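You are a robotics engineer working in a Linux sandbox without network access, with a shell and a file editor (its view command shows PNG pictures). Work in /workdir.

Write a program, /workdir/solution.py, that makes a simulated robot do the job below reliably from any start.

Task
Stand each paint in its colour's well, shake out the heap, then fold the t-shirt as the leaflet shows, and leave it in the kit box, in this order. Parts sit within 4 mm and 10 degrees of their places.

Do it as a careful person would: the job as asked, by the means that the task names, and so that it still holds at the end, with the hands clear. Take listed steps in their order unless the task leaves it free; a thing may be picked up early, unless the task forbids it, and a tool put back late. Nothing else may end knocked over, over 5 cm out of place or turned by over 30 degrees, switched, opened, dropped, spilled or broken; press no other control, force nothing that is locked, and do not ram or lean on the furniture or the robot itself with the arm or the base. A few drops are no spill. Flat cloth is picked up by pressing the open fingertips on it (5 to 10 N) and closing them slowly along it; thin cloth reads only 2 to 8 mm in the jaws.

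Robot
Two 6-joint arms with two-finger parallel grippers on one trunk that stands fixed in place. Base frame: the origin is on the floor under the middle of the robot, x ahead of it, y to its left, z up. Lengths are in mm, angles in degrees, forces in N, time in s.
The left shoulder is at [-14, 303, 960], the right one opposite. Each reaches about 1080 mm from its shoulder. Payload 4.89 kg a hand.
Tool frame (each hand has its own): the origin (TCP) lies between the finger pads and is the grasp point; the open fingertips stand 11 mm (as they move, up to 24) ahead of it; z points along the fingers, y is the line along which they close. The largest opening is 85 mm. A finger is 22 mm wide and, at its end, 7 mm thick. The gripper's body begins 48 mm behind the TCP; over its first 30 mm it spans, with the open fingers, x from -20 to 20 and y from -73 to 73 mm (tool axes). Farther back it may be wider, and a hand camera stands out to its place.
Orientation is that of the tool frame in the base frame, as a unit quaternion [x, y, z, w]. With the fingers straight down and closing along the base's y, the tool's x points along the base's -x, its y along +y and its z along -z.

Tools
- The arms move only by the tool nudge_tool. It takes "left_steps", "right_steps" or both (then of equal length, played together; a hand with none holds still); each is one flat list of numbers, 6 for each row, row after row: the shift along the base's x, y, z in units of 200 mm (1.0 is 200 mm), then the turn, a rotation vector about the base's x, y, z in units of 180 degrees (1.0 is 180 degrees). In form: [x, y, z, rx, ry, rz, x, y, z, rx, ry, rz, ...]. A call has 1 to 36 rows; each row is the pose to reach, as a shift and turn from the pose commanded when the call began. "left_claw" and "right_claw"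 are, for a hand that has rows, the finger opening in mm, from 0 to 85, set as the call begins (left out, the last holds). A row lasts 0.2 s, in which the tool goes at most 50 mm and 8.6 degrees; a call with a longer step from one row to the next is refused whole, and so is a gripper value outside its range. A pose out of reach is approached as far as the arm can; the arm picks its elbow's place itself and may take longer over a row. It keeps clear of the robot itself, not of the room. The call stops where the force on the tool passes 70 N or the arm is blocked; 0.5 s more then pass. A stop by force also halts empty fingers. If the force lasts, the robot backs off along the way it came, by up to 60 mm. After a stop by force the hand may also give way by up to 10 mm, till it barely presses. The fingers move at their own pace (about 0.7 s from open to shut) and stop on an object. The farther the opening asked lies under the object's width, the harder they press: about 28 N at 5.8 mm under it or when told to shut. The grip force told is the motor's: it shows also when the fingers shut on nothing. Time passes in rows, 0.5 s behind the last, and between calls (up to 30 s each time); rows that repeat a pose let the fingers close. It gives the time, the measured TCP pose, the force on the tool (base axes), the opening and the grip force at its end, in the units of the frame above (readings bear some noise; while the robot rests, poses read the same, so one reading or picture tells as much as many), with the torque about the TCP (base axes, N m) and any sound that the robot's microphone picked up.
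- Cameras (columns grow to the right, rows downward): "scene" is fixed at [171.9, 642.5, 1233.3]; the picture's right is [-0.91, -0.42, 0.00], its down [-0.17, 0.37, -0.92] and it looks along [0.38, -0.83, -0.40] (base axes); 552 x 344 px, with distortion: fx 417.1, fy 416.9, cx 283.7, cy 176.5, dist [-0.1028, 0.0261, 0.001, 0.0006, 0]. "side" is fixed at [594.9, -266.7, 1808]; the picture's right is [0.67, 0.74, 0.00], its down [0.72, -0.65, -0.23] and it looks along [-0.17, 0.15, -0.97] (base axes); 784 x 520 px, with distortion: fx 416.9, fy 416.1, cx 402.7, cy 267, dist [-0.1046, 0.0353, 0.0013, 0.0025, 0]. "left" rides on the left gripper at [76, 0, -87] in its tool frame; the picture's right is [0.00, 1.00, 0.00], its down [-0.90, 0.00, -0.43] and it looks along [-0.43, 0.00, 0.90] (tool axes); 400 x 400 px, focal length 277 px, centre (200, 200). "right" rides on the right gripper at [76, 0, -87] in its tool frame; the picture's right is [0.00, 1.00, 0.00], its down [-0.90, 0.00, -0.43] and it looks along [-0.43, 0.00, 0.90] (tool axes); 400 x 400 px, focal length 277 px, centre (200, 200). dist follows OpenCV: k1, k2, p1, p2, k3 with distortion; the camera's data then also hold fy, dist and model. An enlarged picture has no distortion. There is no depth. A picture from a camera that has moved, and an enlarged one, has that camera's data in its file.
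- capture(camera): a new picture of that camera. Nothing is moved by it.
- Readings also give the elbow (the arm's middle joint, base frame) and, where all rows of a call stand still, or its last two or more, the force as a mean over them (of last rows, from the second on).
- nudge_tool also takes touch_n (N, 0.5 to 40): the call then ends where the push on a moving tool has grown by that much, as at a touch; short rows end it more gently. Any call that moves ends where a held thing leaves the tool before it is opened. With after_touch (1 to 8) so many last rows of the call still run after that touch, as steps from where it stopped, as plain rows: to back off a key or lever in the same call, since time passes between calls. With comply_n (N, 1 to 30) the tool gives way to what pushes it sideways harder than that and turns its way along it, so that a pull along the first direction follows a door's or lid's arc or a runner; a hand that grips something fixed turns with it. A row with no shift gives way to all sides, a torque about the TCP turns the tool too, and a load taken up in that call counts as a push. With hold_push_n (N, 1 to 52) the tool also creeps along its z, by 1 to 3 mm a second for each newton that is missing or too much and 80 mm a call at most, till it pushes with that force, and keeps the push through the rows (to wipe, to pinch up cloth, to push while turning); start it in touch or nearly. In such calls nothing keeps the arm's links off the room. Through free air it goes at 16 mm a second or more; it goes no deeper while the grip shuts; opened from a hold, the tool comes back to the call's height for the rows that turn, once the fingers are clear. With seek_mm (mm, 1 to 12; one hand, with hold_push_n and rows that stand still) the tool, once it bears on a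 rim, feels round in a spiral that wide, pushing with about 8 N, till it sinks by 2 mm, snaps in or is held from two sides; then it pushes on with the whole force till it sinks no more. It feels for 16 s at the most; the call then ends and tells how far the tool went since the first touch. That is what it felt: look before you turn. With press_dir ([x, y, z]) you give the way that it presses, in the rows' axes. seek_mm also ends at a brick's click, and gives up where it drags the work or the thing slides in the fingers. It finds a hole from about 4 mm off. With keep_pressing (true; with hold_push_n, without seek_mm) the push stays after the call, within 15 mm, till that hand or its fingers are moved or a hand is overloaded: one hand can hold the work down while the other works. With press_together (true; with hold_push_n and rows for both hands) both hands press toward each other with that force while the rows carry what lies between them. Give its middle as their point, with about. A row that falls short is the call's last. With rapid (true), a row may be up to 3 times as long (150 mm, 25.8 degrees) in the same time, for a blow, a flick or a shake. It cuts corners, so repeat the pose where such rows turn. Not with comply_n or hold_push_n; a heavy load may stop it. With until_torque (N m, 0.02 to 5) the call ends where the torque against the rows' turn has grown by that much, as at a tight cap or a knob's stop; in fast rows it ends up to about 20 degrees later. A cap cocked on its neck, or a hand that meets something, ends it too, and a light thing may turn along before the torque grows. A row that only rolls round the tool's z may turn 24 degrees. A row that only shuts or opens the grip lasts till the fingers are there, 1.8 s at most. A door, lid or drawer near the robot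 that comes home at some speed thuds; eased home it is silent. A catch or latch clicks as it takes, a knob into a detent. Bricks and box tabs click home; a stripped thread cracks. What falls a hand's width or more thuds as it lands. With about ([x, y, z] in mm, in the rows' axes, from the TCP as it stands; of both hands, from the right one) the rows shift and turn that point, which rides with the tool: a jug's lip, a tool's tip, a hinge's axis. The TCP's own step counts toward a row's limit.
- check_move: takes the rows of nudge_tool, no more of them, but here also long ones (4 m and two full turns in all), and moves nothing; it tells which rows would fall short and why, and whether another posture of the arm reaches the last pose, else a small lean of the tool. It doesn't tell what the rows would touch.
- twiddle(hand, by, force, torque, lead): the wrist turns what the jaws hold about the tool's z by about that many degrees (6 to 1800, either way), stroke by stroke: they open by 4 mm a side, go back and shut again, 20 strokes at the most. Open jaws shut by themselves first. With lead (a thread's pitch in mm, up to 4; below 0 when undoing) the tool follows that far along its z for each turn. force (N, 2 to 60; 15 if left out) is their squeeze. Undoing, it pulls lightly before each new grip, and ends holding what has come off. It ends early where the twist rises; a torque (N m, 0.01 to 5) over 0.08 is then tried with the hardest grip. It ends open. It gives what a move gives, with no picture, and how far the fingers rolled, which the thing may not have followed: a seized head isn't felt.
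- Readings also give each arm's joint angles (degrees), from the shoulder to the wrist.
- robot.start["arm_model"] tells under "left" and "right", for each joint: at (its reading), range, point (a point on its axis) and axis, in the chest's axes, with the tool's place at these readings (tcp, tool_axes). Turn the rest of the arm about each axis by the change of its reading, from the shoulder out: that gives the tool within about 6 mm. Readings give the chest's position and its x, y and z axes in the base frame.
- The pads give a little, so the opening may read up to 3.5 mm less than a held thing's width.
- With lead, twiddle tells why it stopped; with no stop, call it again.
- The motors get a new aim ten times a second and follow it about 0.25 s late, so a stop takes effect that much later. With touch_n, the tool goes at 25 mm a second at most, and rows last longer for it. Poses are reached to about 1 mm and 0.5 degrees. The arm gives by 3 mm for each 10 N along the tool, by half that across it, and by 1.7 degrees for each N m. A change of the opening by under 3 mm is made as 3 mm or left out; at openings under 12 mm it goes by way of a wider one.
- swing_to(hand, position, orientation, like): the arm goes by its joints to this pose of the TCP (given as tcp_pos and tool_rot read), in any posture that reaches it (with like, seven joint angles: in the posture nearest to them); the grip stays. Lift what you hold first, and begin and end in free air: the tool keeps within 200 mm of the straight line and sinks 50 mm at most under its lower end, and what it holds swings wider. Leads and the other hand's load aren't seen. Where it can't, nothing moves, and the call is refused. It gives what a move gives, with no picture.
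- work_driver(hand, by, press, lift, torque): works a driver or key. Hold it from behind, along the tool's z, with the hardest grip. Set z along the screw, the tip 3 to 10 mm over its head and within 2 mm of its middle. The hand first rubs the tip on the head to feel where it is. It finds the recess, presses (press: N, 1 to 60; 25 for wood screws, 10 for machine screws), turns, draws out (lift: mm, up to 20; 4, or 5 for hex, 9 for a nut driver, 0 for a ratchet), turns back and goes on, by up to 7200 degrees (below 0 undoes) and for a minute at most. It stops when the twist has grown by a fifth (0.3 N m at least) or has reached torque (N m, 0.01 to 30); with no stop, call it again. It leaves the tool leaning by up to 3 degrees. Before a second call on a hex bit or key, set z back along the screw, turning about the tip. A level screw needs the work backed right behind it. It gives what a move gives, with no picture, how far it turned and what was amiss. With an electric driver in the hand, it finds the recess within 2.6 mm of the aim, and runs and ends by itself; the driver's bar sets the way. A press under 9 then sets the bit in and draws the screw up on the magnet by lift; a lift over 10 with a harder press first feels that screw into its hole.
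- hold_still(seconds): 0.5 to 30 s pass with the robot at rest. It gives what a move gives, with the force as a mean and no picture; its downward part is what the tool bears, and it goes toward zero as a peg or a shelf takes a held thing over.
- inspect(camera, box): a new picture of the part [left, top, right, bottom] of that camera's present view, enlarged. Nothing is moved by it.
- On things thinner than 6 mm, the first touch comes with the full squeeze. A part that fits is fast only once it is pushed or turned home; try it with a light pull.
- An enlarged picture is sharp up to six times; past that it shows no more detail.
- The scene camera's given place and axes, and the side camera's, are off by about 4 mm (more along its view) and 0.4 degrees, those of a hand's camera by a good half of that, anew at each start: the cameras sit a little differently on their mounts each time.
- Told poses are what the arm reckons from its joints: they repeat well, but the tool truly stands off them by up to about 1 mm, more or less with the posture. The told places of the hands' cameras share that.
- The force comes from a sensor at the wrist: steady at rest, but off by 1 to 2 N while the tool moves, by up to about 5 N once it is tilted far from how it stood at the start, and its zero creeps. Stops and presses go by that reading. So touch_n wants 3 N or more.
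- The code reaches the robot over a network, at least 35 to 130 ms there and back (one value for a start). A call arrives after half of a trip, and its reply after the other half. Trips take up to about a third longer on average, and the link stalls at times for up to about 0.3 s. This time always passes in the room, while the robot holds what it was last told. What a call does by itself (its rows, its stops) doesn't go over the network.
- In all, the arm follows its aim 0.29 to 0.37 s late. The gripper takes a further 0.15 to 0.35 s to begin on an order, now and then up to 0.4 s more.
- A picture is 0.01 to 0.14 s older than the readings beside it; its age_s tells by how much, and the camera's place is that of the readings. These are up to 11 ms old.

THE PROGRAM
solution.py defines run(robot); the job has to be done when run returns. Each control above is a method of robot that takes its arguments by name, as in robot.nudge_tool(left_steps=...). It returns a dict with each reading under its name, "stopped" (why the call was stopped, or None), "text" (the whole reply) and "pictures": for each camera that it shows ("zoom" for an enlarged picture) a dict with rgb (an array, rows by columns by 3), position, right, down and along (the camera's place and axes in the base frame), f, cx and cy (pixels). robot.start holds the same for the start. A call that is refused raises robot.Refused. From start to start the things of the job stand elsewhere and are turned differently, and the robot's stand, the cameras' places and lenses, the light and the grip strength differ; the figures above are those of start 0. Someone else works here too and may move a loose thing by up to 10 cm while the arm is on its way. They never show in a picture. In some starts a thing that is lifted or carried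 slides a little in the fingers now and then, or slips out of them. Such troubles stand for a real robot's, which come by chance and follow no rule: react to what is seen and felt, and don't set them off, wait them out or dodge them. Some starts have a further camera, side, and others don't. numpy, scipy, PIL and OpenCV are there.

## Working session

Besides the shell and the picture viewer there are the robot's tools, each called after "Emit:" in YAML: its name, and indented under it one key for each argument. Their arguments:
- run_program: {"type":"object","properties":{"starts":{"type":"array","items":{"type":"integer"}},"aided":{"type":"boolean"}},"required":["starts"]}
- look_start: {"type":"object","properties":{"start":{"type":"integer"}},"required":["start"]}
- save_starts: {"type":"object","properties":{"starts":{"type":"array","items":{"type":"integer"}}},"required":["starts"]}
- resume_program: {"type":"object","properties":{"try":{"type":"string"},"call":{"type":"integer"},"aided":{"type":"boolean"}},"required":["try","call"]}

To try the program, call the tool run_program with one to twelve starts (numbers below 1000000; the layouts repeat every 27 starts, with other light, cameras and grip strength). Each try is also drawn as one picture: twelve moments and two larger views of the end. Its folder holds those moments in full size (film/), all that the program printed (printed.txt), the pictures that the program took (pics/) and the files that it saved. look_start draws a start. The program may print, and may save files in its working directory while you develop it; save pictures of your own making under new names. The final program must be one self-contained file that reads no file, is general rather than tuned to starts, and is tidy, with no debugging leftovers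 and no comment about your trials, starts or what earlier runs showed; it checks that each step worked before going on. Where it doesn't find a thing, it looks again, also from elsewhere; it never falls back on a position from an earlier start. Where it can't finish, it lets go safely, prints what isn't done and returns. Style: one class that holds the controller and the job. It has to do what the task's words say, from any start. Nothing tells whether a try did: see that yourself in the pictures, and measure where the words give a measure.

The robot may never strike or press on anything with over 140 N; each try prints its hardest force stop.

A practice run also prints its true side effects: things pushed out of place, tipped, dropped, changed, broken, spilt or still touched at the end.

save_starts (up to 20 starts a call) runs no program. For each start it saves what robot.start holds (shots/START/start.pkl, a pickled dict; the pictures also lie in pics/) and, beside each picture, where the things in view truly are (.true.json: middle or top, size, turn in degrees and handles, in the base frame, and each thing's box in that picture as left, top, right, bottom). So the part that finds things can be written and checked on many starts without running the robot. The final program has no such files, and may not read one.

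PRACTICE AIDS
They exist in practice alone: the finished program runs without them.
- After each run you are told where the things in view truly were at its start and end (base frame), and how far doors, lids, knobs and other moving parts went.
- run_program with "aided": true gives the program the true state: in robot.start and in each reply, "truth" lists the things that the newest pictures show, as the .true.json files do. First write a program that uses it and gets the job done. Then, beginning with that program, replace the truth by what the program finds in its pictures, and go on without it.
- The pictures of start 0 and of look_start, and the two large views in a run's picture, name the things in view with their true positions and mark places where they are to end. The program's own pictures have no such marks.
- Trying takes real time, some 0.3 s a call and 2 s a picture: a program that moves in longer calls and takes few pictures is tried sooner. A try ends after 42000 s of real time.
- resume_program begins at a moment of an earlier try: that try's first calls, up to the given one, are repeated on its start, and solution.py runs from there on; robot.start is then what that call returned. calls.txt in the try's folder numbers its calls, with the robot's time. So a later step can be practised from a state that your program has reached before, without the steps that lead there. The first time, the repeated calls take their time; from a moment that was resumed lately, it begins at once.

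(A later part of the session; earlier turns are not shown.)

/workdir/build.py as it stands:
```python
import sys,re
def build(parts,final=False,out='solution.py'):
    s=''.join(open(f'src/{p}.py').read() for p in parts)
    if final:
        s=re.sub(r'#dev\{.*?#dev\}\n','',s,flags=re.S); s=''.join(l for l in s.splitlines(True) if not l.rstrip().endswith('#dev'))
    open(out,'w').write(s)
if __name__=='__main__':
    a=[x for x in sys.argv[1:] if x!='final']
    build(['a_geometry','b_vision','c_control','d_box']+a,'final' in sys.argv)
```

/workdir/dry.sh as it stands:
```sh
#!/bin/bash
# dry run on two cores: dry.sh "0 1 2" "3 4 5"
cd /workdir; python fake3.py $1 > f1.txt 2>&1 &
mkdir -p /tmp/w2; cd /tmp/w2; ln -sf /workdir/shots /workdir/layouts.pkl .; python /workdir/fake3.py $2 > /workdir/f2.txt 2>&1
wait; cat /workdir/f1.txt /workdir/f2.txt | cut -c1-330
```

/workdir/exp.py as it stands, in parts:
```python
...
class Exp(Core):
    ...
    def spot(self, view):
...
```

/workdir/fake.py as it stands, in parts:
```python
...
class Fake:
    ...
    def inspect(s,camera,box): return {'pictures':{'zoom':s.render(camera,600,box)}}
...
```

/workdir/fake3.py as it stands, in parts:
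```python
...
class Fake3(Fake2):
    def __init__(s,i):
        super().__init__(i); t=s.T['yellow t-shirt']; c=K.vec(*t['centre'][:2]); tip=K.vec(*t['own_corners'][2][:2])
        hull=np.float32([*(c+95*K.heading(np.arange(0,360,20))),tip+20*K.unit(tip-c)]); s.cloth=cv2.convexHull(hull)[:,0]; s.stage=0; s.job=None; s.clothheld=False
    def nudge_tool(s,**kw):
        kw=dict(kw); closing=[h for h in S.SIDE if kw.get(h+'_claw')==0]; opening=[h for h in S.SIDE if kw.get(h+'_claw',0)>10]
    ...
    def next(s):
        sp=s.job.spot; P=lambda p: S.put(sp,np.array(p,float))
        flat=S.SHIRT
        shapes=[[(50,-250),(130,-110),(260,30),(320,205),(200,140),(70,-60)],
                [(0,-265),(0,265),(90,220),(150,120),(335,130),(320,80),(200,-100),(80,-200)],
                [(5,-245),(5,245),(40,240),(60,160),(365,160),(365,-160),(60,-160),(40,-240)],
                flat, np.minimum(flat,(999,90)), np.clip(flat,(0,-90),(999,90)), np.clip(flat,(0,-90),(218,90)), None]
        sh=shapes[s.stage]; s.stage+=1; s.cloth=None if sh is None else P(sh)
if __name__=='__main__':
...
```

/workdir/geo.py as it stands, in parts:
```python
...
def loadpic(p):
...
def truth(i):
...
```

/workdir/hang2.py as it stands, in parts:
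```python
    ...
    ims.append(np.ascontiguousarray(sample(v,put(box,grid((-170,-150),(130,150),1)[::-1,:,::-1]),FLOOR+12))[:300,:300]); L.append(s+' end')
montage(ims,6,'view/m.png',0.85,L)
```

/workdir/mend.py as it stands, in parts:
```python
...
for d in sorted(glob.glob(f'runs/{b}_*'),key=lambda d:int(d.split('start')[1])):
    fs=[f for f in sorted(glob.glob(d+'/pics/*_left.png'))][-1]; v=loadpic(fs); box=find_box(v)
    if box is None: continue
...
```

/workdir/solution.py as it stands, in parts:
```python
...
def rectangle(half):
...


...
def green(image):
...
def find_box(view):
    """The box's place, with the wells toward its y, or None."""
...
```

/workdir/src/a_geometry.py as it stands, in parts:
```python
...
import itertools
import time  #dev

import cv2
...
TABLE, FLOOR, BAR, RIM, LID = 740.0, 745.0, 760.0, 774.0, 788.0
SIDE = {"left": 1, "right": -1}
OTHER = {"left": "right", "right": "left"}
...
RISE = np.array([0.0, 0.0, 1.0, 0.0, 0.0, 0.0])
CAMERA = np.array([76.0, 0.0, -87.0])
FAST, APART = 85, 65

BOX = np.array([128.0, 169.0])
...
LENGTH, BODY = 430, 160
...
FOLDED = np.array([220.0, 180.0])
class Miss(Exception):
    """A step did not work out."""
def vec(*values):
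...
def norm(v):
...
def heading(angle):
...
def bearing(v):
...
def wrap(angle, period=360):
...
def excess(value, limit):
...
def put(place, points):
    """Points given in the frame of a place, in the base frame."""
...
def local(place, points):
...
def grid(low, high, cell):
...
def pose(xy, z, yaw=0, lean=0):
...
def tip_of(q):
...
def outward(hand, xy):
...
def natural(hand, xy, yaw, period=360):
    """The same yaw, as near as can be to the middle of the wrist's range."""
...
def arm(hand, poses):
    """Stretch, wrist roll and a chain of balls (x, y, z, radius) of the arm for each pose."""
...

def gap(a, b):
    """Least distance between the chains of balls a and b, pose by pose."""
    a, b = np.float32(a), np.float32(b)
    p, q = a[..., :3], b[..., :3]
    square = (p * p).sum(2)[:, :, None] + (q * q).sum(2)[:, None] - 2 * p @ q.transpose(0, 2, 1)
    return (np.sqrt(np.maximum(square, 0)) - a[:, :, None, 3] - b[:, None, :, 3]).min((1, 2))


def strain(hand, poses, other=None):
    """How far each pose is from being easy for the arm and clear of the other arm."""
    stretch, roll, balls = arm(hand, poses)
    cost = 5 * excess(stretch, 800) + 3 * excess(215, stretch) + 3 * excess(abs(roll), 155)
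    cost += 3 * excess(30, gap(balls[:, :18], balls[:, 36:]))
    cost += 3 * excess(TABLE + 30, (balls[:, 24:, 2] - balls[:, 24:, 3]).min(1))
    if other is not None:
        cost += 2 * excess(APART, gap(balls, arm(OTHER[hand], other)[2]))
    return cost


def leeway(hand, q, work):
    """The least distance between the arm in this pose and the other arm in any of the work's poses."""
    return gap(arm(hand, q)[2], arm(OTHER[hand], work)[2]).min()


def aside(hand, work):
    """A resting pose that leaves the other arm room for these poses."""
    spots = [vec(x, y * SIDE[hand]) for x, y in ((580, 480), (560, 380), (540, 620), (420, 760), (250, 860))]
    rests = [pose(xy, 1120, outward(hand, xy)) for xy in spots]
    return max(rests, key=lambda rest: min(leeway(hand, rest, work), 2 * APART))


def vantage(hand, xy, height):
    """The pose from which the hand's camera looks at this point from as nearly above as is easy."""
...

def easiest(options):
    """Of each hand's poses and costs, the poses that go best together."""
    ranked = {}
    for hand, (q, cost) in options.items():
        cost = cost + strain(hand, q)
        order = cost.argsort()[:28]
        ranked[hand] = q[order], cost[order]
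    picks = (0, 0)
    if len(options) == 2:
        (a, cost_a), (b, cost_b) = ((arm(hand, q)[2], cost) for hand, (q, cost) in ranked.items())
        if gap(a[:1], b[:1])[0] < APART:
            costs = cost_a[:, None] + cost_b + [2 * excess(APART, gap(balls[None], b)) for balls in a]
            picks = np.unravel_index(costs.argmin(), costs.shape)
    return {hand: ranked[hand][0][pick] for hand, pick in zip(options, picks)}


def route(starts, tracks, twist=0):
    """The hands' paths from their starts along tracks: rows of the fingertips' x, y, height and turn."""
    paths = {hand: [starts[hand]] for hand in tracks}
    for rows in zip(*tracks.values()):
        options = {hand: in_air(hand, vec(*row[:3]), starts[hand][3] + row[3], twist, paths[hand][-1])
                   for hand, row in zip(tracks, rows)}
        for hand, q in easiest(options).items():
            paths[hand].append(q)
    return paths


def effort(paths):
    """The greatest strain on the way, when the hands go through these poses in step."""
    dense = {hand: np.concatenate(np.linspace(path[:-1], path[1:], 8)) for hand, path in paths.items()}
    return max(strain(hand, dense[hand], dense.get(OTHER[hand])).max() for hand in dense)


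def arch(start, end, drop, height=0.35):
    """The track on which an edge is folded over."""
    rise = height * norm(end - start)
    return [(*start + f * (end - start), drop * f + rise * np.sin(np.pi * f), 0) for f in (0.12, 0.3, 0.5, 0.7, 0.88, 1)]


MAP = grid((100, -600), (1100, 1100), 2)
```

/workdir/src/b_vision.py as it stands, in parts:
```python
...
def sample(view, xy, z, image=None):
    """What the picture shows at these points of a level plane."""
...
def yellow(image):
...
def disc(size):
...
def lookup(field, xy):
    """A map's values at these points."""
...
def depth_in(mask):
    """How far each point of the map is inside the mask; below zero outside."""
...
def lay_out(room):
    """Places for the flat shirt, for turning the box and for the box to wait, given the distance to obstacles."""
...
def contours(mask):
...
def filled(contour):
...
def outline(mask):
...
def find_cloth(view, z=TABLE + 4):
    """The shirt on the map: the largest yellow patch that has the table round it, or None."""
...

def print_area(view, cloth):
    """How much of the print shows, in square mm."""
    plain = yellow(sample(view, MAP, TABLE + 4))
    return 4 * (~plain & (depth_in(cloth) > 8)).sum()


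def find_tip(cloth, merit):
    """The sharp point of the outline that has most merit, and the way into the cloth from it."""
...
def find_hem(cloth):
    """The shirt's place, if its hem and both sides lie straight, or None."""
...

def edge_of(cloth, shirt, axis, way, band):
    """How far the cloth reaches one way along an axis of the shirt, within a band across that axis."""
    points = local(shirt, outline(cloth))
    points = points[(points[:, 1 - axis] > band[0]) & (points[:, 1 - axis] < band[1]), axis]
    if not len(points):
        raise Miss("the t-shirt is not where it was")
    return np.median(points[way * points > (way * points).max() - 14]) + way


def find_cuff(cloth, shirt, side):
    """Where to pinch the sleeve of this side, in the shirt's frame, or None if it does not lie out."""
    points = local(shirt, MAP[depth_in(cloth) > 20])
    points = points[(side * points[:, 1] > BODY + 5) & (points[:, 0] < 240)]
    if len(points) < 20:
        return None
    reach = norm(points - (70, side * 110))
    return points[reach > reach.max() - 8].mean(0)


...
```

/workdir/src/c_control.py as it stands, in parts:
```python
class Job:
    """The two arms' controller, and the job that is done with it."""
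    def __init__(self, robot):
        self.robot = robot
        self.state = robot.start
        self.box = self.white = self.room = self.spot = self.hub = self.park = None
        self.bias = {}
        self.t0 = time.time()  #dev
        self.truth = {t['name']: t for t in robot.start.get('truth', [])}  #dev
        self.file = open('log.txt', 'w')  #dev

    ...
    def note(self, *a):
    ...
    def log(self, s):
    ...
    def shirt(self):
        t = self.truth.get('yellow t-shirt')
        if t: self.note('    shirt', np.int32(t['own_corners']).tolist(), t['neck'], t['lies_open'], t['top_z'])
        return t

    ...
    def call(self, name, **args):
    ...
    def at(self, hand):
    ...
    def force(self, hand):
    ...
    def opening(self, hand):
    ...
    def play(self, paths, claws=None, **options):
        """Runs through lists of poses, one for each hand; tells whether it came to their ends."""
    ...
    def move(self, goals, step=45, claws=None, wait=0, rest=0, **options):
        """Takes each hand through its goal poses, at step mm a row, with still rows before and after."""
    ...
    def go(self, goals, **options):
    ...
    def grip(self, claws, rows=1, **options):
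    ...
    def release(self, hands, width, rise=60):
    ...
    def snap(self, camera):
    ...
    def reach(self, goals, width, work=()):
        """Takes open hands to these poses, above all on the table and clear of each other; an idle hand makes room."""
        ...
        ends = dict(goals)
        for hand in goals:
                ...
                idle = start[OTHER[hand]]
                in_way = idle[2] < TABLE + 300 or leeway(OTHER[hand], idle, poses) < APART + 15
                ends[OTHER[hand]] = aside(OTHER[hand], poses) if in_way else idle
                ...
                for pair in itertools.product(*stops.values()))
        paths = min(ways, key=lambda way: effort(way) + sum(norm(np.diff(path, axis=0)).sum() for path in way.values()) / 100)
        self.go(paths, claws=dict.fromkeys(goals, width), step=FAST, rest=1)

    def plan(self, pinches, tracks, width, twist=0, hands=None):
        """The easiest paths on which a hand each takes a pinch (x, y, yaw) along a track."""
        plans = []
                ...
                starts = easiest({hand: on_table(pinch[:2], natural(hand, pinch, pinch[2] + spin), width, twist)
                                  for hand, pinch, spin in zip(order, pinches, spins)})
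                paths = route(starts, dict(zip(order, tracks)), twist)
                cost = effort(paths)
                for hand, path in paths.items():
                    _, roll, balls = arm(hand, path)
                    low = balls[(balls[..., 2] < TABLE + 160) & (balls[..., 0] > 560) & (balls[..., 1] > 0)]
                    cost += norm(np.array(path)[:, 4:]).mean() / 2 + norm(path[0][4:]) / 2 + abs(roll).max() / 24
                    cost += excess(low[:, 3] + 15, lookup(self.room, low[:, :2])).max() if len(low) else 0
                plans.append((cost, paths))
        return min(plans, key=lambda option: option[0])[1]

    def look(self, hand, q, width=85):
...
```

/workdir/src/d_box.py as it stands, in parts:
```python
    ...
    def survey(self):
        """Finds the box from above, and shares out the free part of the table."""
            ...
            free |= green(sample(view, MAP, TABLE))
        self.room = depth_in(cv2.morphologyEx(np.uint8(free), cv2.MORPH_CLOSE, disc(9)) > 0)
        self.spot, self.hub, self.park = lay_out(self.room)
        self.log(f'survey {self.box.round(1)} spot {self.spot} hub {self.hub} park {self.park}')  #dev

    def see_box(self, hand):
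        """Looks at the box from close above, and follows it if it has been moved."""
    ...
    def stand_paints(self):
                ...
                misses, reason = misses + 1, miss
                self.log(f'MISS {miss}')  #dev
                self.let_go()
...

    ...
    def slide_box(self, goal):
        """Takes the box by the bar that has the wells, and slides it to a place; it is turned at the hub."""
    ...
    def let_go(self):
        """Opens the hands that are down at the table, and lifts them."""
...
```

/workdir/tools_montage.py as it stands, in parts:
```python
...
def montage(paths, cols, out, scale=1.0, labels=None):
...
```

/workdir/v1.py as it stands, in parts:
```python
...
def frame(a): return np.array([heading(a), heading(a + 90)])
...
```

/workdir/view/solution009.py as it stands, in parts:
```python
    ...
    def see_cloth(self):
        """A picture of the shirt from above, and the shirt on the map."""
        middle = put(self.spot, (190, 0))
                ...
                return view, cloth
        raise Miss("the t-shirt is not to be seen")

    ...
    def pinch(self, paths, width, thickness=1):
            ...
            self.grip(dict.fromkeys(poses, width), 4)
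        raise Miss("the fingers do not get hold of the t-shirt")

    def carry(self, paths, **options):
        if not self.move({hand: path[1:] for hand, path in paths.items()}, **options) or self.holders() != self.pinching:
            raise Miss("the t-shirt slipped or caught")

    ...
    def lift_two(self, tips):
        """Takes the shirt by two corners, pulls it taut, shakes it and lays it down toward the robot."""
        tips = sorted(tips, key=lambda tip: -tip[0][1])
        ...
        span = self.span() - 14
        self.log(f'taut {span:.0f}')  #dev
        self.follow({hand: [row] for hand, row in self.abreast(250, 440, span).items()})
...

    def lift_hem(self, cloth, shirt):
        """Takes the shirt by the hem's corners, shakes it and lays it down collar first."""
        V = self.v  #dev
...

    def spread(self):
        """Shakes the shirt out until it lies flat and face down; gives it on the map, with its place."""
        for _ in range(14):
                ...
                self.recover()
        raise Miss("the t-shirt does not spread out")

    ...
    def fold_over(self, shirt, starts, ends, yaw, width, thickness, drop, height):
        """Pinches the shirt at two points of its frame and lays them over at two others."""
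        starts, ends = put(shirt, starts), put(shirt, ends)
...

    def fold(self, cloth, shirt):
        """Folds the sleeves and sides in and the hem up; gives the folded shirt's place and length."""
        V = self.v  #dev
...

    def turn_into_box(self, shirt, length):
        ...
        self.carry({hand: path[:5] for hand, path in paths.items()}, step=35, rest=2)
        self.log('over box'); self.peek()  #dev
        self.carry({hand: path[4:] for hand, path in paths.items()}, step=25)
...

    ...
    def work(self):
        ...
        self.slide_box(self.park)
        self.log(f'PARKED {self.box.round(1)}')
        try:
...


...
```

```bash
cd /workdir && cp -r src src009 && python - <<'EOF'
import re
def sub(path, old, new):
    s=open(path).read(); assert s.count(old)==1,(path,old[:50],s.count(old)); open(path,'w').write(s.replace(old,new))
A='src/a_geometry.py'
sub(A,'import time  #dev\n','import time\n')
sub(A,'''def gap(a, b):
    """Least distance between the chains of balls a and b, pose by pose."""''','''def gaps(a, b):
    """The distance from each ball of the chain a to the chain b, pose by pose."""''')
sub(A,"- b[:, None, :, 3]).min((1, 2))","- b[:, None, :, 3]).min(2)")
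sub(A,'''def strain(hand, poses, other=None):
    """How far each pose is from being easy for the arm and clear of the other arm."""''','''def strain(hand, poses, other=None, leaflet=None):
    """How far each pose is from being easy for the arm, and clear of the other arm and of the leaning leaflet."""''')
sub(A,"gap(balls[:, :18], balls[:, 36:]))","gaps(balls[:, :18], balls[:, 36:]).min(1))")
sub(A,'''        cost += 2 * excess(APART, gap(balls, arm(OTHER[hand], other)[2]))
''','''        cost += 2 * excess(APART, gaps(balls, arm(OTHER[hand], other)[2]).min(1))
    if leaflet is not None:
        height, radius = balls[:, 24:, 2] - TABLE, balls[:, 24:, 3]
        beside = lookup(leaflet, balls[:, 24:, :2] - np.multiply.outer(np.minimum(height, TALL) - radius, (0.45, 0)))
        cost += 1.5 * excess(radius + 22, np.hypot(excess(beside, 0), excess(height, TALL))).max(1)
''')
sub(A,'''    """The least distance between the arm in this pose and the other arm in any of the work's poses."""
    return gap(arm(hand, q)[2], arm(OTHER[hand], work)[2]).min()
''','''    """How near each ball of the arm in this pose comes to the other arm in any of the work's poses."""
    return gaps(arm(hand, q)[2], arm(OTHER[hand], work)[2]).min(0)
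''')
sub(A,"((580, 480), (560, 380), (540, 620), (420, 760), (250, 860))","((580, 480), (540, 620), (420, 760), (250, 860), (560, 380))")
sub(A,"return max(rests, key=lambda rest: min(leeway(hand, rest, work), 2 * APART))","return min(rests, key=lambda rest: (excess(2 * APART, leeway(hand, rest, work))**3).sum())")
sub(A,"def easiest(options):","def easiest(options, leaflet):")
sub(A,"cost = cost + strain(hand, q)","cost = cost + strain(hand, q, leaflet=leaflet)")
sub(A,"if gap(a[:1], b[:1])[0] < APART:","if gaps(a[:1], b[:1]).min() < APART:")
sub(A,"gap(balls[None], b))","gaps(balls[None], b).min(1))")
sub(A,"def route(starts, tracks, twist=0):","def route(starts, tracks, twist, leaflet):")
sub(A,"in easiest(options).items()","in easiest(options, leaflet).items()")
sub(A,"def effort(paths):","def effort(paths, leaflet):")
sub(A,"dense.get(OTHER[hand])).max()","dense.get(OTHER[hand]), leaflet).max()")
sub(A,"FAST, APART = 85, 65\n","FAST, APART, TALL = 85, 65, 270\n")
sub(A,'''def arch(start, end, drop, height=0.35):''','''def arch(start, end, drop, height=0.35, turn=0):''')
sub(A,"np.sin(np.pi * f), 0) for f","np.sin(np.pi * f), f * turn) for f")
C='src/c_control.py'
sub(C,"self.box = self.white = self.room = self.spot = self.hub = self.park = None\n        self.bias = {}\n",
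 "self.box = self.white = self.leaflet = self.spot = self.hub = self.park = None\n        self.bias, self.pinching, self.ends = {}, [], []\n        self.fussy = True\n")
sub(C,"leeway(OTHER[hand], idle, poses) < APART + 15","leeway(OTHER[hand], idle, poses).min() < APART + 25")
sub(C,"key=lambda way: effort(way) + sum(","key=lambda way: effort(way, self.leaflet) + sum(")
sub(C,"self.go(paths, claws=dict.fromkeys(goals, width), step=FAST, rest=1)","return self.move(paths, claws=dict.fromkeys(goals, width), step=FAST, rest=1)")
sub(C,"""                                  for hand, pinch, spin in zip(order, pinches, spins)})
                paths = route(starts, dict(zip(order, tracks)), twist)
                cost = effort(paths)
                for hand, path in paths.items():
                    _, roll, balls = arm(hand, path)
                    low = balls[(balls[..., 2] < TABLE + 160) & (balls[..., 0] > 560) & (balls[..., 1] > 0)]
                    cost += norm(np.array(path)[:, 4:]).mean() / 2 + norm(path[0][4:]) / 2 + abs(roll).max() / 24
                    cost += excess(low[:, 3] + 15, lookup(self.room, low[:, :2])).max() if len(low) else 0
""","""                                  for hand, pinch, spin in zip(order, pinches, spins)}, self.leaflet)
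                paths = route(starts, dict(zip(order, tracks)), twist, self.leaflet)
                cost = effort(paths, self.leaflet)
                for hand, path in paths.items():
                    leans = norm(np.array(path)[:, 4:])
                    cost += (leans.mean() + leans[0]) / 2 + abs(arm(hand, path)[1]).max() / 24
""")
D='src/d_box.py'
sub(D,"""        self.room = depth_in(cv2.morphologyEx(np.uint8(free), cv2.MORPH_CLOSE, disc(9)) > 0)
        self.spot, self.hub, self.park = lay_out(self.room)
""","""        room = depth_in(cv2.morphologyEx(np.uint8(free), cv2.MORPH_CLOSE, disc(9)) > 0)
        self.spot, self.hub, self.park = lay_out(room)
        self.leaflet = find_leaflet(views[0], room)
""")
B='src/b_vision.py'
s=open(B).read()
s=s[:s.index('\n\n\n\ndef edge_of')]+s[s.index('\n\ndef edge_of'):s.index('def find_cuff')]
s=s.replace('''def print_area(''','''def find_leaflet(view, room):
    """For each point of the map, its distance from what stands on the table beyond the box."""
    standing = filled(cv2.convexHull(cv2.findNonZero(np.uint8(room > 10)))) & (room < 0) & (MAP[..., 0] > 500)
    heap = find_cloth(view)
    if heap is not None:
        standing &= depth_in(heap) < -16
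    standing = max(contours(cv2.morphologyEx(np.uint8(standing), cv2.MORPH_OPEN, disc(11))), key=cv2.contourArea, default=None)
    return None if standing is None else -depth_in(filled(standing))


def print_area(''')
s+='''def find_cuff(cloth, shirt, side, inset):
    """Where to pinch the sleeve of this side, in the shirt's frame."""
    points = local(shirt, MAP[depth_in(cloth) > inset])
    points = points[(side * points[:, 1] > BODY - 60) & (points[:, 0] < 110 + side * points[:, 1] - 140)]
    reach = points @ heading(side * 61)
    return points[reach > reach.max() - 6].mean(0)


def find_packet(view, box):
    """The points of the cloth that lies in or on the box, in the box's frame, and which of them show the print."""
    xy = grid(-BOX - 60, BOX + 60, 2)
    plain = yellow(sample(view, put(box, xy), FLOOR + 14)) & (abs(xy - (0, 150)) > (BOX[0], 32)).any(-1)
    cloth = np.zeros(plain.shape, np.uint8)
    cv2.fillPoly(cloth, sorted(contours(cv2.morphologyEx(np.uint8(plain), cv2.MORPH_OPEN, disc(3))), key=cv2.contourArea)[-1:], 1)
    return xy[cloth > 0], ~plain[cloth > 0]
'''
open(B,'w').write(s)
EOF
cat > src/e_cloth.py <<'EOF'
    # The t-shirt

    def see_cloth(self):
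        """A picture of the shirt from above, and the shirt on the map."""
        middle = put(self.spot, (190, 0))
        for hand, xy in (("left", middle), ("right", vec(660, -150)), ("left", middle + (0, 350)), ("right", middle)):
            view = self.look(hand, vantage(hand, xy, 620))
            cloth = find_cloth(view)
            if cloth is not None and MAP[cloth].mean(0)[0] > 720:
                hand = "right"
                view = self.look(hand, vantage(hand, MAP[cloth].mean(0) - (30, 50), 400))
                cloth = find_cloth(view)
            if cloth is not None:
                self.log('seen'); self.shirt()  #dev
                if self.zooms: self.call('inspect', camera=hand, box=[50, 0, 350, 300])  #dev
                return view, cloth
        raise Miss("the t-shirt is not to be seen")

    def holders(self):
        return [hand for hand in self.pinching if self.opening(hand) > 1]

    def pinch(self, paths, width, press, height=1):
        """Presses the open fingertips on the cloth at the paths' starts, and closes them along it."""
        poses = {hand: path[0] for hand, path in paths.items()}
        if not self.reach({hand: q + 70 * RISE for hand, q in poses.items()}, width, sum(paths.values(), [])):
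            raise Miss("the hands do not get to the t-shirt")
        zero = {hand: self.force(hand)[2] for hand in poses}
        for _ in range(2):
            self.go({hand: [q + (height + 5) * RISE, q + height * RISE] for hand, q in poses.items()}, step=20)
            for _ in range(4):
                extra = {hand: self.force(hand)[2] - zero[hand] - press for hand in poses}
                self.log('pressed ' + str(np.round([*extra.values()], 1) + press))  #dev
                if all(-2 < value < press / 3 for value in extra.values()):
                    break
                self.go({hand: self.at(hand) + np.clip(extra[hand] / 3, -2, 3) * RISE for hand in poses})
            self.pinching = list(paths)
            self.play({hand: [self.at(hand), self.at(hand) + 8 * RISE] for hand in poses}, dict.fromkeys(poses, 0))
            self.log('pinched')  #dev
            poses = {hand: q for hand, q in poses.items() if not 1.5 < self.opening(hand) < 16}
            if not poses:
                return
            width += 8
            self.grip(dict.fromkeys(poses, width), 4)
        raise Miss("the fingers do not get hold of the t-shirt")

    def carry(self, paths, **options):
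        if not self.move({hand: path[1:] for hand, path in paths.items()}, **options) or self.holders() != self.pinching:
            raise Miss("the t-shirt slipped or caught")

    def follow(self, tracks, **options):
        self.carry(route({hand: self.at(hand) for hand in tracks}, tracks, 15, self.leaflet), **options)

    def put_down(self, width=28):
        self.log('laid')  #dev
        hands, self.pinching = self.pinching, []
        self.ends = [tip_of(self.at(hand))[:2] for hand in hands]
        self.release(hands, width)

    def shake(self, way):
        now = {hand: self.at(hand) for hand in self.pinching}
        self.play({hand: [q + k * vec(*way, 0, 0, 0) for k in (1, 0, 1, 0, 1, 0, 0)] for hand, q in now.items()}, rapid=True)
        self.log('shaken'); self.peek()  #dev

    def lift_one(self, tip, inward, hand):
        """Lifts the shirt by a corner, shakes it and draws it out across the table."""
        pinch = vec(*tip + 24 * inward, bearing(inward))
        far, near = put(self.spot, [(330, -225 * SIDE[hand]), (60, 235 * SIDE[hand])])
        back = pinch[:2] - (excess(tip[0], 600) / 2, excess(tip[0], 720) / 4)
        turn = wrap(natural(hand, far, outward(hand, tip)) - outward(hand, tip))
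        track = [(*(pinch[:2] + back) / 2, 230, 0), (*back, 540, 0), (far[0], back[1], 620, 0), (*far, 640, turn)]
        track += [(*far + f * (near - far), height, turn) for f, height in ((0, 570), (0.45, 290), (0.9, 45), (1, 12))]
        paths = self.plan([pinch], [track], 34, 45, [hand])
        self.pinch(paths, 34, 4)
        self.carry({hand: paths[hand][:5]})
        self.shake((0, 0, -70))
        self.carry({hand: paths[hand][4:]})
        self.put_down()

    def abreast(self, span, *rows):
        """Tracks for both hands, side by side, through rows of the distance from the collar's place and the height."""
        return {hand: [(*put(self.spot, (row[0], side * span / 2)), row[1], side * sum(row[2:])) for row in rows] for hand, side in SIDE.items()}

    def raise_two(self, pinches, turns, span, goal, width, press):
        """Pinches the shirt with both hands, and lifts it to hang between them."""
        tracks = [[(*pinch[:2] + f * (row[:2] - pinch[:2]), rise * row[2], f * turn) for f, rise in ((0.25, 0.27), (0.65, 0.65), (1, 1))]
                  for pinch, turn, (row,) in zip(pinches, turns, self.abreast(span, goal).values())]
        paths = self.plan(pinches, tracks, width, 30 * (press < 5), list(SIDE))
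        self.pinch(paths, width, press)
        self.carry(paths)

    def lift_two(self, tips):
        """Takes the shirt by two corners, pulls it taut, shakes it and lays it down toward the robot."""
        pinches = [vec(*tip + 24 * inward, bearing(inward)) for tip, inward in sorted(tips, key=lambda tip: -tip[0][1])]
        turns = [np.clip(wrap(-90 * side - pinch[2]), -70, 70) for side, pinch in zip(SIDE.values(), pinches)]
        span = min(norm((pinches[0] - pinches[1])[:2]) - 10, 440)
        self.raise_two(pinches, turns, span, (250, 440), 32, 4)
        pull = vec(*heading(self.spot[2] + 90) * (530 - span) / 2, 0, 0, 0, 0)
        self.move({hand: self.at(hand) + side * pull for hand, side in SIDE.items()}, step=3, touch_n=4)
        span = norm(tip_of(self.at("left")) - tip_of(self.at("right"))) - 14
        self.log(f'taut {span:.0f}')  #dev
        self.follow(self.abreast(span, (250, 440)))
        self.shake((-70, 0, 25))
        self.follow(self.abreast(span, (410, 380)), rest=2)
        self.follow(self.abreast(span, (235, 190), (65, 35), (10, 10)), step=38)
        self.put_down()

    def lift_hem(self, shirt):
        """Takes the shirt by the hem's corners, shakes it and lays it down collar first."""
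        name = self.hems.pop(0) if self.hems else self.v['hem']; V = HEMS[name]; self.note('  HEMLAY', name)  #dev
        pinches = [vec(*put(shirt, (LENGTH - 13, side * (BODY - 20))), shirt[2] + 90) for side in SIDE.values()]
        span, twist = 2 * (BODY - 21), V.get('twist', 0)
        start = max(V.get('start', -55), 150 - self.spot[0] + abs(self.spot[2]) * 1.5)
        self.raise_two(pinches, [wrap(self.spot[2] - shirt[2])] * 2, span, (V.get('top', 130), 500), 32, 6.5)
        if V.get('shake', 1): self.shake((-60, 0, 25))
        if V.get('brush'):
            self.follow(self.abreast(span, (0, 470), (30, 385), (330, 375), (360, 490)), step=48); self.log('brushed'); self.peek()
        self.follow(self.abreast(span - abs(twist), (start, 470, twist)), rest=V.get('rest', 2))
        self.peek()  #dev
        keys = [(start + 0.45 * (414 - start), 235), (359, 35), (414, 10)]
        if V.get('keys') == 'run': keys = [(start + 140, 445), (start + 240, 340), (270, 205), (340, 80), (385, 30), (414, 10)]
        if V.get('keys') == 'drag': keys = [(start + 20, 385), (start + 150, 365), (250, 180), (365, 35), (414, 10)]
        tracks = self.abreast(span, *[(*key, -twist) for key in keys])
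        if twist: tracks = {h: self.abreast(span - abs(twist), keys[0])[h] + t[1:] for h, t in tracks.items()}
        self.follow(tracks, step=V.get('speed', 38))
        self.put_down()

    def spread(self):
        """Shakes the shirt out until it lies flat and face down; gives it on the map, with its place."""
        lays = 0
        for _ in range(16):
            self.budget()  #dev
            try:
                view, cloth = self.see_cloth()
                shirt, ends, self.ends = find_hem(cloth), self.ends, []
                self.note('  hem', None if shirt is None else shirt.round(), find_hem.seen[:1], 'print', print_area(view, cloth), 'area', 4 * cloth.sum())  #dev
                if shirt is not None and abs(wrap(shirt[2] - self.spot[2])) < 50:
                    top = edge_of(cloth, shirt, 0, -1, (-120, 120))
                    sleeves = [side * edge_of(cloth, shirt, 1, side, (0, 240)) for side in SIDE.values()]
                    self.note('  top', round(top), 'sleeves', np.round(sleeves))  #dev
                    if print_area(view, cloth) > 4000:
                        self.lift_one(*find_tip(cloth, lambda p: -p[:, 1]), "left")
                    elif top > 25 or len(self.hems) > 1 or min(sleeves) < (225 if self.hems else 180 if lays < 3 else 0):
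                        lays += 1
                        self.lift_hem(shirt)
                    else:
                        self.hems = []  #dev
                        return cloth, shirt
                    continue
                middle = MAP[cloth].mean(0)
                if middle[0] > 720:
                    self.lift_one(*find_tip(cloth, lambda p: -0.15 * p[:, 1]), "right")
                    continue
                first = find_tip(cloth, lambda p: np.mean([norm(p - end) for end in ends or [middle]], 0))
                second = find_tip(cloth, lambda p: norm(p - first[0]))
                if norm(first[0] - second[0]) > 330:
                    self.lift_two([first, second])
                else:
                    self.lift_one(*first, "left" if first[0][1] > self.spot[1] + 150 else "right")
            except Miss as miss:
                self.log(f'MISS {miss}')  #dev
                self.recover()
        raise Miss("the t-shirt does not spread out")

    def recover(self):
        """Lays the shirt on the table, if a hand still has it in the air, and frees the hands."""
        hands = [hand for hand in self.holders() if self.at(hand)[2] > TABLE + 120]
        if hands:
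            hand, idle, q = hands[0], OTHER[hands[0]], self.at(hands[0])
            rows = [(*put(self.spot, xy), height, 0) for xy, height in (((280, -20), 540), ((230, -60), 280), ((130, -130), 15))]
            paths = route({hand: q}, {hand: [(*tip_of(q)[:2], 540, 0), *rows]}, 45, self.leaflet)
            self.move({idle: [self.at(idle) + excess(LID + 90, self.at(idle)[2]) * RISE, aside(idle, paths[hand])]}, claws={idle: 40}, wait=4)
            self.move({hand: paths[hand][1:]})
            self.ends = [tip_of(self.at(hand))[:2]]
        if self.pinching:
            self.grip(dict.fromkeys(self.pinching, 30), 3)
        self.pinching = []
        self.let_go()

    def expect(self, what, value, low, high):
        self.note('  expect', what, np.round(value, 2), 'OK' if low <= value <= high else 'BAD')  #dev
        if self.fussy and not low <= value <= high:
            raise Miss(f"the folded t-shirt's {what} is amiss")

    def fold_over(self, shirt, starts, ends, yaw, width, height, drop, turns=(0, 0)):
        """Pinches the shirt at two points of its frame and lays them over at two others."""
        starts, ends = put(shirt, starts), put(shirt, ends)
        tracks = [arch(start, end, drop, self.v['arch'], turn) for start, end, turn in zip(starts, ends, turns)]
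        paths = self.plan([vec(*start, shirt[2] + yaw - turn / 2) for start, turn in zip(starts, turns)], tracks, width)
        self.note('  plan', round(effort(paths, self.leaflet)), {h: (p[0].round(), p[-1].round()) for h, p in paths.items()})  #dev
        self.pinch(paths, width, 6.5, height)
        self.carry(paths, step=30)
        self.put_down(self.v['open'])
        return self.see_cloth()[1]

    def centred(self, cloth, shirt, band):
        """The shirt's place anew, from its top edge and its sides within a band."""
        middle = np.mean([edge_of(cloth, shirt, 1, side, band) for side in SIDE.values()])
        return vec(*put(shirt, (edge_of(cloth, shirt, 0, -1, (-90, 90)), middle)), shirt[2])

    def fold(self, cloth, shirt):
        """Folds the sleeves and sides in and the hem up; gives the folded shirt's place and length."""
        V = self.v  #dev
        half = FOLDED[1] / 2
        for side in SIDE.values():
            cuff = find_cuff(cloth, shirt, side, V['inset'])
            hem = vec(edge_of(cloth, shirt, 0, 1, side * 110 + vec(-30, 30)), edge_of(cloth, shirt, 1, side, (350, 410)))
            starts = np.array([cuff, hem - (20, side * 13)])
            ends = starts * (1, -1) + (0, 2 * side * (half - V['over']))
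            if side < 0: ends[0, 1] += 0  #dev
            ends[0] = np.clip(cuff[0], 90, 120), side * (min(side * ends[0, 1], V['across']) - V['more'])
            self.note('  side', side, starts.round().tolist(), ends.round().tolist())  #dev
            cloth = self.fold_over(shirt, starts, ends, 0, 30, 1, 11 - 3 * side, (side * V['turn'], 0))
            near, far = (edge_of(cloth, shirt, 1, side, (v - 40, v + 40)) for v in (90, 360))
            self.note('  edge', [round(edge_of(cloth, shirt, 1, side, (v - 25, v + 25))) for v in range(30, 430, 50)])  #dev
            if side > 0:
                shirt = vec(*put(shirt, (0, near - (far - near) / 3 - half)), shirt[2] + bearing(vec(270, far - near)))
        self.expect("width", np.ptp(local(shirt, outline(cloth))[:, 1]), 160, 215)
        shirt = self.centred(cloth, shirt, (50, 400))
        length = edge_of(cloth, shirt, 0, 1, (-80, 80))
        self.note('  strip', shirt.round(), length)  #dev
        starts, ends = ([(v, 62), (v, -62)] for v in (length - 14, 18))
        cloth = self.fold_over(shirt, starts, ends, 90, 36, 2, 20)
        shirt = self.centred(cloth, shirt, (30, 190))
        length = edge_of(cloth, shirt, 0, 1, (-80, 80))
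        self.note('  packet', shirt.round(), round(length), np.round(cv2.minAreaRect(np.float32(outline(cloth)))[1]))  #dev
        self.expect("length", length, 185, 232)
        return shirt, length

    def turn_into_box(self, shirt, length):
        """Takes the folded shirt by its fold, and lays it in the box on its other side."""
        V = self.v  #dev
        self.slide_box(vec(self.park[0], shirt[1] + 255, self.park[2]))
        inside = vec(*put(self.box, (0, -25)), self.box[2] + 90)
        turn = wrap(inside[2] - shirt[2])
        pinches, tracks = [], []
        for u in (V['u'], -V['u']):
            pinches.append(vec(*put(shirt, (length - 16, u)), shirt[2] + 90))
            lift = [(*put(shirt, (length - v, u)), height, 0) for v, height in ((50, 80), (130, 190), (130, 290))]
            lower = [(*put(inside, (v, u)), height, turn) for v, height in ((105, 290), (105, 225), (18, 118), (-52, 50), (-80, 26))]
            tracks.append(lift + lower)
        paths = self.plan(pinches, tracks, 44)
        self.note('  plan', round(effort(paths, self.leaflet)), {h: (p[0].round(), p[-1].round()) for h, p in paths.items()})  #dev
        self.pinch(paths, 44, 7.5, 4)
        self.carry({hand: path[:5] for hand, path in paths.items()}, step=V['carry'], rest=1)
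        self.log('over box'); self.peek()  #dev
        self.carry({hand: path[4:] for hand, path in paths.items()}, step=V['lower'])
        self.put_down(36)

    def check_packet(self):
        self.fussy = True
        view = self.see_box("left")
        if self.zooms: self.call('inspect', camera='left', box=[0, 0, 400, 400])  #dev
        points, printed = find_packet(view, self.box)
        self.note('  TRUTH', self.truth.get('yellow t-shirt'))  #dev
        self.expect("place", len(points), 5000, np.inf)
        width, length = sorted(cv2.minAreaRect(points)[1])
        self.note('  in box', round(width), round(length), 'fill %.2f' % (4 * len(points) / width / length), 'print', 4 * printed.sum(), points.min(0), points.max(0))  #dev
        self.expect("width", width, FOLDED[1] - 14, FOLDED[1] + 14)
        self.expect("length", length, FOLDED[0] - 13, FOLDED[0] + 14)
        self.expect("outline", 4 * len(points) / width / length, 0.8, 1.1)
        self.expect("print", 4 * printed.sum(), 4000, np.inf)
        self.expect("place", (abs(points - (0, -25)) - (123, 139)).max(), -np.inf, 4)

    def take_out(self):
        """Lifts the shirt back onto the table, if it lies in the box."""
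        for _ in range(3):
            points = find_packet(self.see_box("left"), self.box)[0]
            points = points[(abs(points - (0, -25)) < (80, 95)).all(1)]
            if len(points) < 100:
                return
            grasp = points[points[:, 1] > points[:, 1].max() - 40].mean(0)
            xy = put(self.box, grasp)
            paths = self.plan([vec(*xy, self.box[2])], [[(*xy, 150, 0)]], 40, 0, ["left"])
            self.pinch(paths, 40, 6, FLOOR - TABLE + 4)
            self.carry(paths)
            self.recover()

    def pack_shirt(self):
        """Spreads, folds and packs the shirt, and does it over if it does not come out as the leaflet shows."""
        for attempt in range(ATTEMPTS):
            self.fussy = attempt < ATTEMPTS - 1
            try:
                self.budget()  #dev
                if attempt:
                    self.take_out()
                self.slide_box(self.park)
                self.log(f'PARKED {self.box.round(1)}')  #dev
                self.turn_into_box(*self.fold(*self.spread()))
                self.check_packet()
                if attempt == 0 and self.v['redo']: raise Miss('forced')  #dev
                return
            except Miss as miss:
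                self.log(f'MISS {miss}')  #dev
                reason = miss
                self.recover()
        raise Miss(reason)

EOF
cat > src/x_cloth.py <<'EOF'
    zooms = True

    def peek(self):
        for cam in ('scene', 'side'):
            if cam in self.robot.start['pictures']: self.snap(cam)
        self.shirt()

    def budget(self):
        if time.time() - self.t0 > self.limit: raise TimeoutError

    def work(self):
        find_hem.seen = []
        self.limit = 8400
        b = vec(*self.truth['kit box']['centre'][:2]); k = int(norm(BOXES - b).argmin())
        self.v = dict(BASE); self.v.update(VAR.get(k, {})); self.note('variant', k, VAR.get(k))
        self.hems = self.v['hems'].split()
        self.survey()
        self.stand_paints()
        self.log('PAINTS DONE')
        home = self.box
        self.pack_shirt()
        self.slide_box(home)
        self.log(f'HOME {self.box.round(1)} {home.round(1)}')
        self.reach({hand: aside(hand, self.at(OTHER[hand])) for hand in SIDE}, 85)


ATTEMPTS = 3
BOXES = np.array([(421,-195),(463,46),(521,36),(600,-18),(452,8),(471,-42),(454,-55),(353,42),(429,59),(476,-43),(384,23),(414,91),(359,-24),(469,41),(543,123),(490,-27),(480,78),(543,24),(461,93),(468,44),(499,-127),(448,16),(586,103),(550,143),(437,66),(543,78),(484,-39)])
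HEMS = dict(F=dict(speed=120), R=dict(speed=148, keys='run', start=-90), D=dict(speed=45, keys='drag', start=-110), DF=dict(speed=140, keys='drag', start=-110),
            B=dict(brush=1, shake=0), E=dict(top=350, shake=0), TP=dict(twist=35), TM=dict(twist=-35), Q=dict(top=-20, shake=0, rest=0, speed=148))
BASE = dict(hems='F R F', hem='F', inset=13, across=-28, more=0, turn=0, over=0, arch=0.35, open=28, u=60, carry=45, lower=30, redo=0)
VAR = {0: dict(hems='F B R'), 1: dict(hems='R TP F', turn=50, redo=1), 4: dict(hems='D TM F', inset=18, across=-20), 5: dict(hems='DF E R', more=8, carry=80, lower=70, redo=1),
       7: dict(hems='B F R', open=20), 9: dict(hems='E DF F', across=-40, u=70), 10: dict(hems='TP Q F', turn=50, carry=80, lower=70), 11: dict(hems='TM R DF', over=3, redo=1),
       12: dict(hems='Q D F', inset=10, open=20), 15: dict(hems='B DF R', turn=50, more=8, u=70), 20: dict(hems='E F B', over=-3, more=8, redo=1), 22: dict(hems='R D E', arch=0.42, carry=80, lower=70)}


def run(robot):
    np.set_printoptions(legacy='1.25', suppress=True)
    job = Job(robot)
    try:
        job.work()
    except Exception:
        import traceback; job.note(traceback.format_exc()); print('EXC')
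EOF
python build.py e_cloth x_cloth && cat fake2.py | cut -c1-260
```

```text
# kinematic stand-in with a drawn box and pots
from fake import *
import solution as S
RGB={'red':(190,40,40),'orange':(230,120,40),'green':(80,150,70),'blue':(60,100,200),'purple':(140,90,200),'black':(55,55,55)}
class Fake2(Fake):
    def __init__(s,i):
        super().__init__(i); s.i=i; b=s.T['kit box']; s.box=K.vec(*b['centre'][:2],b['yaw'])
        s.pots={k:S.local(s.box,K.vec(*s.T[k+' fabric paint']['centre'][:2])) for k in RGB}; s.held={}; s.cloth=None; s.touch=1.; s.margin=1e9
    def nudge_tool(s,**kw):
        kw=dict(kw); t=kw.pop('touch_n',None)
        before={h:s.q(h) for h in S.SIDE}
        for h in S.SIDE:
            q=before[h]
            if h+'_claw' in kw:
                s.held.pop(h,None)
                if kw[h+'_claw']<30 and q[2]<805:
                    l=S.local(s.box,q[:2])
                    for k,p in s.pots.items():
                        if S.norm(p-l)<6: s.held[h]=(k,); kw[h+'_claw']=30
                    if kw[h+'_claw']<5 and abs((abs(l)-S.BOX).max()+2.5)<6: s.held[h]=('box',S.local(q[[0,1,3]],s.box[:2]),s.box[2]-q[3]); kw[h+'_claw']=5
        st=super().nudge_tool(**kw)
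        for h,g in s.held.items():
            q=s.q(h)
            if g[0]=='box':
                s.box=K.vec(*S.put(q[[0,1,3]],g[1]),K.wrap(q[3]+g[2]))
                for r in np.array(kw.get(h+'_steps',[])).reshape(-1,6):
                    p=K.vec(*(before[h][:2]+200*r[:2]),before[h][3]+180*r[5]); b=K.vec(*S.put(p,g[1]),p[2]+g[2]); o=S.put(b,S.along(S.rectangle(S.BOX),20))
                    d=min(-cv2.pointPolygonTest(np.float32(s.lay['L']),tuple(x),True) for x in o); s.margin=min(s.margin,d)
                    if o[:,0].min()<s.xf-30: s.w('overhang',int(s.xf-o[:,0].min())); break
            else: s.pots[g[0]]=S.local(s.box,q[:2])
        return st
    def q(s,h): return q_of(np.array(s.st[h+'_tcp_pos']),Rot.from_quat(s.st[h+'_tool_rot']).as_matrix())
    def render(s,h,size=400,box=(0,0,400,400)):
        R=Rot.from_quat(s.st[h+'_tool_rot']).as_matrix(); k=size/(box[2]-box[0])
        c=dict(position=np.array(s.st[h+'_tcp_pos'])+R@K.CAMERA,right=R[:,1],down=R@K.vec(-.903,0,-.43),along=R@K.vec(-.43,0,.903),f=277.*k,cx=(200.-box[0])*k,cy=(200.-box[1])*k)
        u,v=np.meshgrid(np.arange(size)+.5,np.arange(size)+.5); d=c['along']+((u-c['cx'])/c['f'])[...,None]*c['right']+((v-c['cy'])/c['f'])[...,None]*c['down']
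        P=lambda z: c['position'][:2]+((z-c['position'][2])/np.minimum(d[...,2],-1e-3))[...,None]*d[...,:2]
        top=np.full((700,1000,3),(110,90,80),np.uint8); px=lambda P: np.int32(np.stack([(P[...,1]+600)/2,P[...,0]/2],-1))
        yl={2:1088,8:1088,18:1088,23:1030,10:1000,7:1000}.get(s.i,max(min(s.lay['yl'],1050),830)); xf=max(s.xf,184)
        cv2.fillPoly(top,[px(np.array([(xf,yl-1250),(xf+800,yl-1250),(xf+800,yl),(xf,yl)]))],(50,100,80))
        cv2.fillPoly(top,[px(s.lay['L'])],(200,200,195))
        if s.cloth is not None: cv2.fillPoly(top,[px(s.cloth)],(200,150,30))
        p=P(740); im=cv2.remap(top,np.float32((p[...,1]+600)/2),np.float32(p[...,0]/2),cv2.INTER_LINEAR)
        im[(abs(S.local(s.box,P(774)))<S.BOX).all(-1)]=(200,200,195)
        l=S.local(s.box,P(760))
        for w,col in zip(S.WELLS,RGB.values()): im[S.norm(l-w)<19.5]=col; im[S.norm(l-w)<16]=np.array(col)//2
        l=S.local(s.box,P(788))
        for k,w in s.pots.items(): im[S.norm(l-w)<15]=RGB[k]
        c['rgb']=cv2.GaussianBlur(im,(0,0),.7); return c
if __name__=='__main__':
    import traceback
    for k in (map(int,sys.argv[1:]) if len(sys.argv)>1 else range(27)):
        f=Fake2(k); j=S.Job(f)
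        try: j.work()
        except Exception: print(k,traceback.format_exc()[-300:])
        log=open('log.txt').read()
        print(k,round(f.st['t']),list(j.bias),'miss',log.count('MISS'),'slides',log.count('slid to'),'leaf',int(f.margin),[l[:22] for l in log.splitlines() if l.startswith('lane')],len(f.warn),'; '.join(' '.join(map(str,w))[:90] for w in f.warn[:3]))
```

```bash
cd /workdir && python - <<'EOF'
s=open('fake3.py').read()
a=s.index("        sh=shapes[s.stage]"); b=s.index("if __name__")
s=s[:a]+'''        import inspect; st=[f.function for f in inspect.stack()]
        if 'recover' in st or 'lift_one' in st: k=0
        elif 'lift_two' in st: k=1 if s.stage==1 else 2
        elif 'lift_hem' in st: k=3
        else: k=s.stage
        sh=shapes[k]; s.stage=k+1; s.cloth=None if sh is None else P(sh); s.inbox=sh is None
'''+s[b:]
s=s.replace("s.clothheld=False\n    def nudge","s.clothheld=False; s.inbox=False\n    def nudge")
open('fake3.py','w').write(s)
s=open('fake2.py').read()
s=s.replace("        l=S.local(s.box,P(788))\n","        if getattr(s,'inbox',0): im[(abs(l-(0,-25))<(90,110)).all(-1)]=(200,150,30); im[(abs(l-(0,-25))<(40,40)).all(-1)]=(200,200,200)\n        l=S.local(s.box,P(788))\n")
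open('fake2.py','w').write(s)
EOF
cat > v9.py <<'EOF'
import glob,json
from solution import *
from geo import loadpic
from tools_montage import montage
ims=[];L=[]
for d in sorted(glob.glob('runs/00[89]_*')):
    views=[loadpic(sorted(glob.glob(d+f'/pics/00[1-9]_{h}.png'))[0]) for h in('right','left')]
    box=[b for b in map(find_box,views) if b is not None][0]
    free=(abs(local(box,MAP))-BOX).max(-1)<22
    for v in views: free|=green(sample(v,MAP,TABLE))
    room=depth_in(cv2.morphologyEx(np.uint8(free),cv2.MORPH_CLOSE,disc(9))>0)
    f=find_leaflet(views[0],room); k=int(d.split('start')[1])%27
    t=[x for fn in glob.glob(f'shots/{k}/pics/*.true.json') for x in json.load(open(fn))['things'] if 'leaflet' in x['name']][0]
    im=np.zeros(MAP.shape[:2]+(3,),np.uint8); im[room>0]=(40,100,60); im[f<0]=(200,200,200)
    c=put(vec(*t['centre'][:2],t['yaw']),rectangle(vec(210,96.5))); cv2.polylines(im,[np.int32((c-MAP[0,0])[:,::-1]/2)],True,(255,0,0),2)
    ims.append(im[::-2,::-2][:,50:].copy()); L.append(d[-2:])
montage(ims[::2],4,'view/m.png',0.8,L[::2])
for d in sorted(glob.glob('runs/009_*')):
    v=loadpic(sorted(glob.glob(d+'/pics/*_left.png'))[-1]); box=find_box(v)
    if box is None: continue
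    p,pr=find_packet(v,box)
    if len(p)>1000: w,l=sorted(cv2.minAreaRect(p)[1]); print(d[-2:],round(w),round(l),'%.2f'%(4*len(p)/w/l),4*pr.sum(),p.min(0),p.max(0))
EOF
python v9.py; ./dry.sh "7 20" "10 12"
```

```text
56 216 228 0.79 8180 [-104. -145.] [112.  83.]
57 200 356 0.71 0 [ -96. -205.] [188.  87.]
60 189 220 0.89 8376 [ -92. -151.] [98. 71.]
61 217 252 0.76 12 [ -98. -165.] [116.  91.]
62 222 222 0.84 7108 [-118. -149.] [104.  73.]
64 203 230 0.72 0 [-108. -105.] [120. 103.]
66 32 172 0.85 0 [ 156. -189.] [188. -17.]
68 229 257 0.70 0 [-156. -135.] [102.  97.]
72 202 224 0.86 7520 [ -90. -151.] [112.  73.]
77 178 236 0.91 7436 [ -86. -167.] [92. 69.]
7 346 22s [250.  30. -15.] [400. -30.] [400. 480.] stage 8 miss 0 slides 3 leaf 37 plans ['11', '0', '3', '1'] 1 124 seen leaflet right 10 ball 9 [683.0, 65.0, 833.0, -15.0, -0.0, 0.0]
20 521 30s [250. -30.   0.] [460.   0.] [460. 420.] stage 8 miss 1 slides 5 leaf 53 plans ['0', '0', '20', '1', '0', '0', '20', '1'] 0 
10 338 22s [220.  20. -15.] [400.   0.] [400. 470.] stage 8 miss 0 slides 3 leaf 41 plans ['28', '0', '3', '1'] 3 124 seen leaflet right 0 ball 9 [653.0, 55.0, 764.0, -15.0, -0.0, 0.0]; 125 pressed [5. 5. leaflet right 0 ball 9 [653.0, 55.0, 764.0, -15.0, -0.0, 0.0]
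12 353 21s [200. -30.   0.] [430.   0.] [430. 420.] stage 8 miss 0 slides 3 leaf 43 plans ['0', '0', '3', '1'] 0 
```

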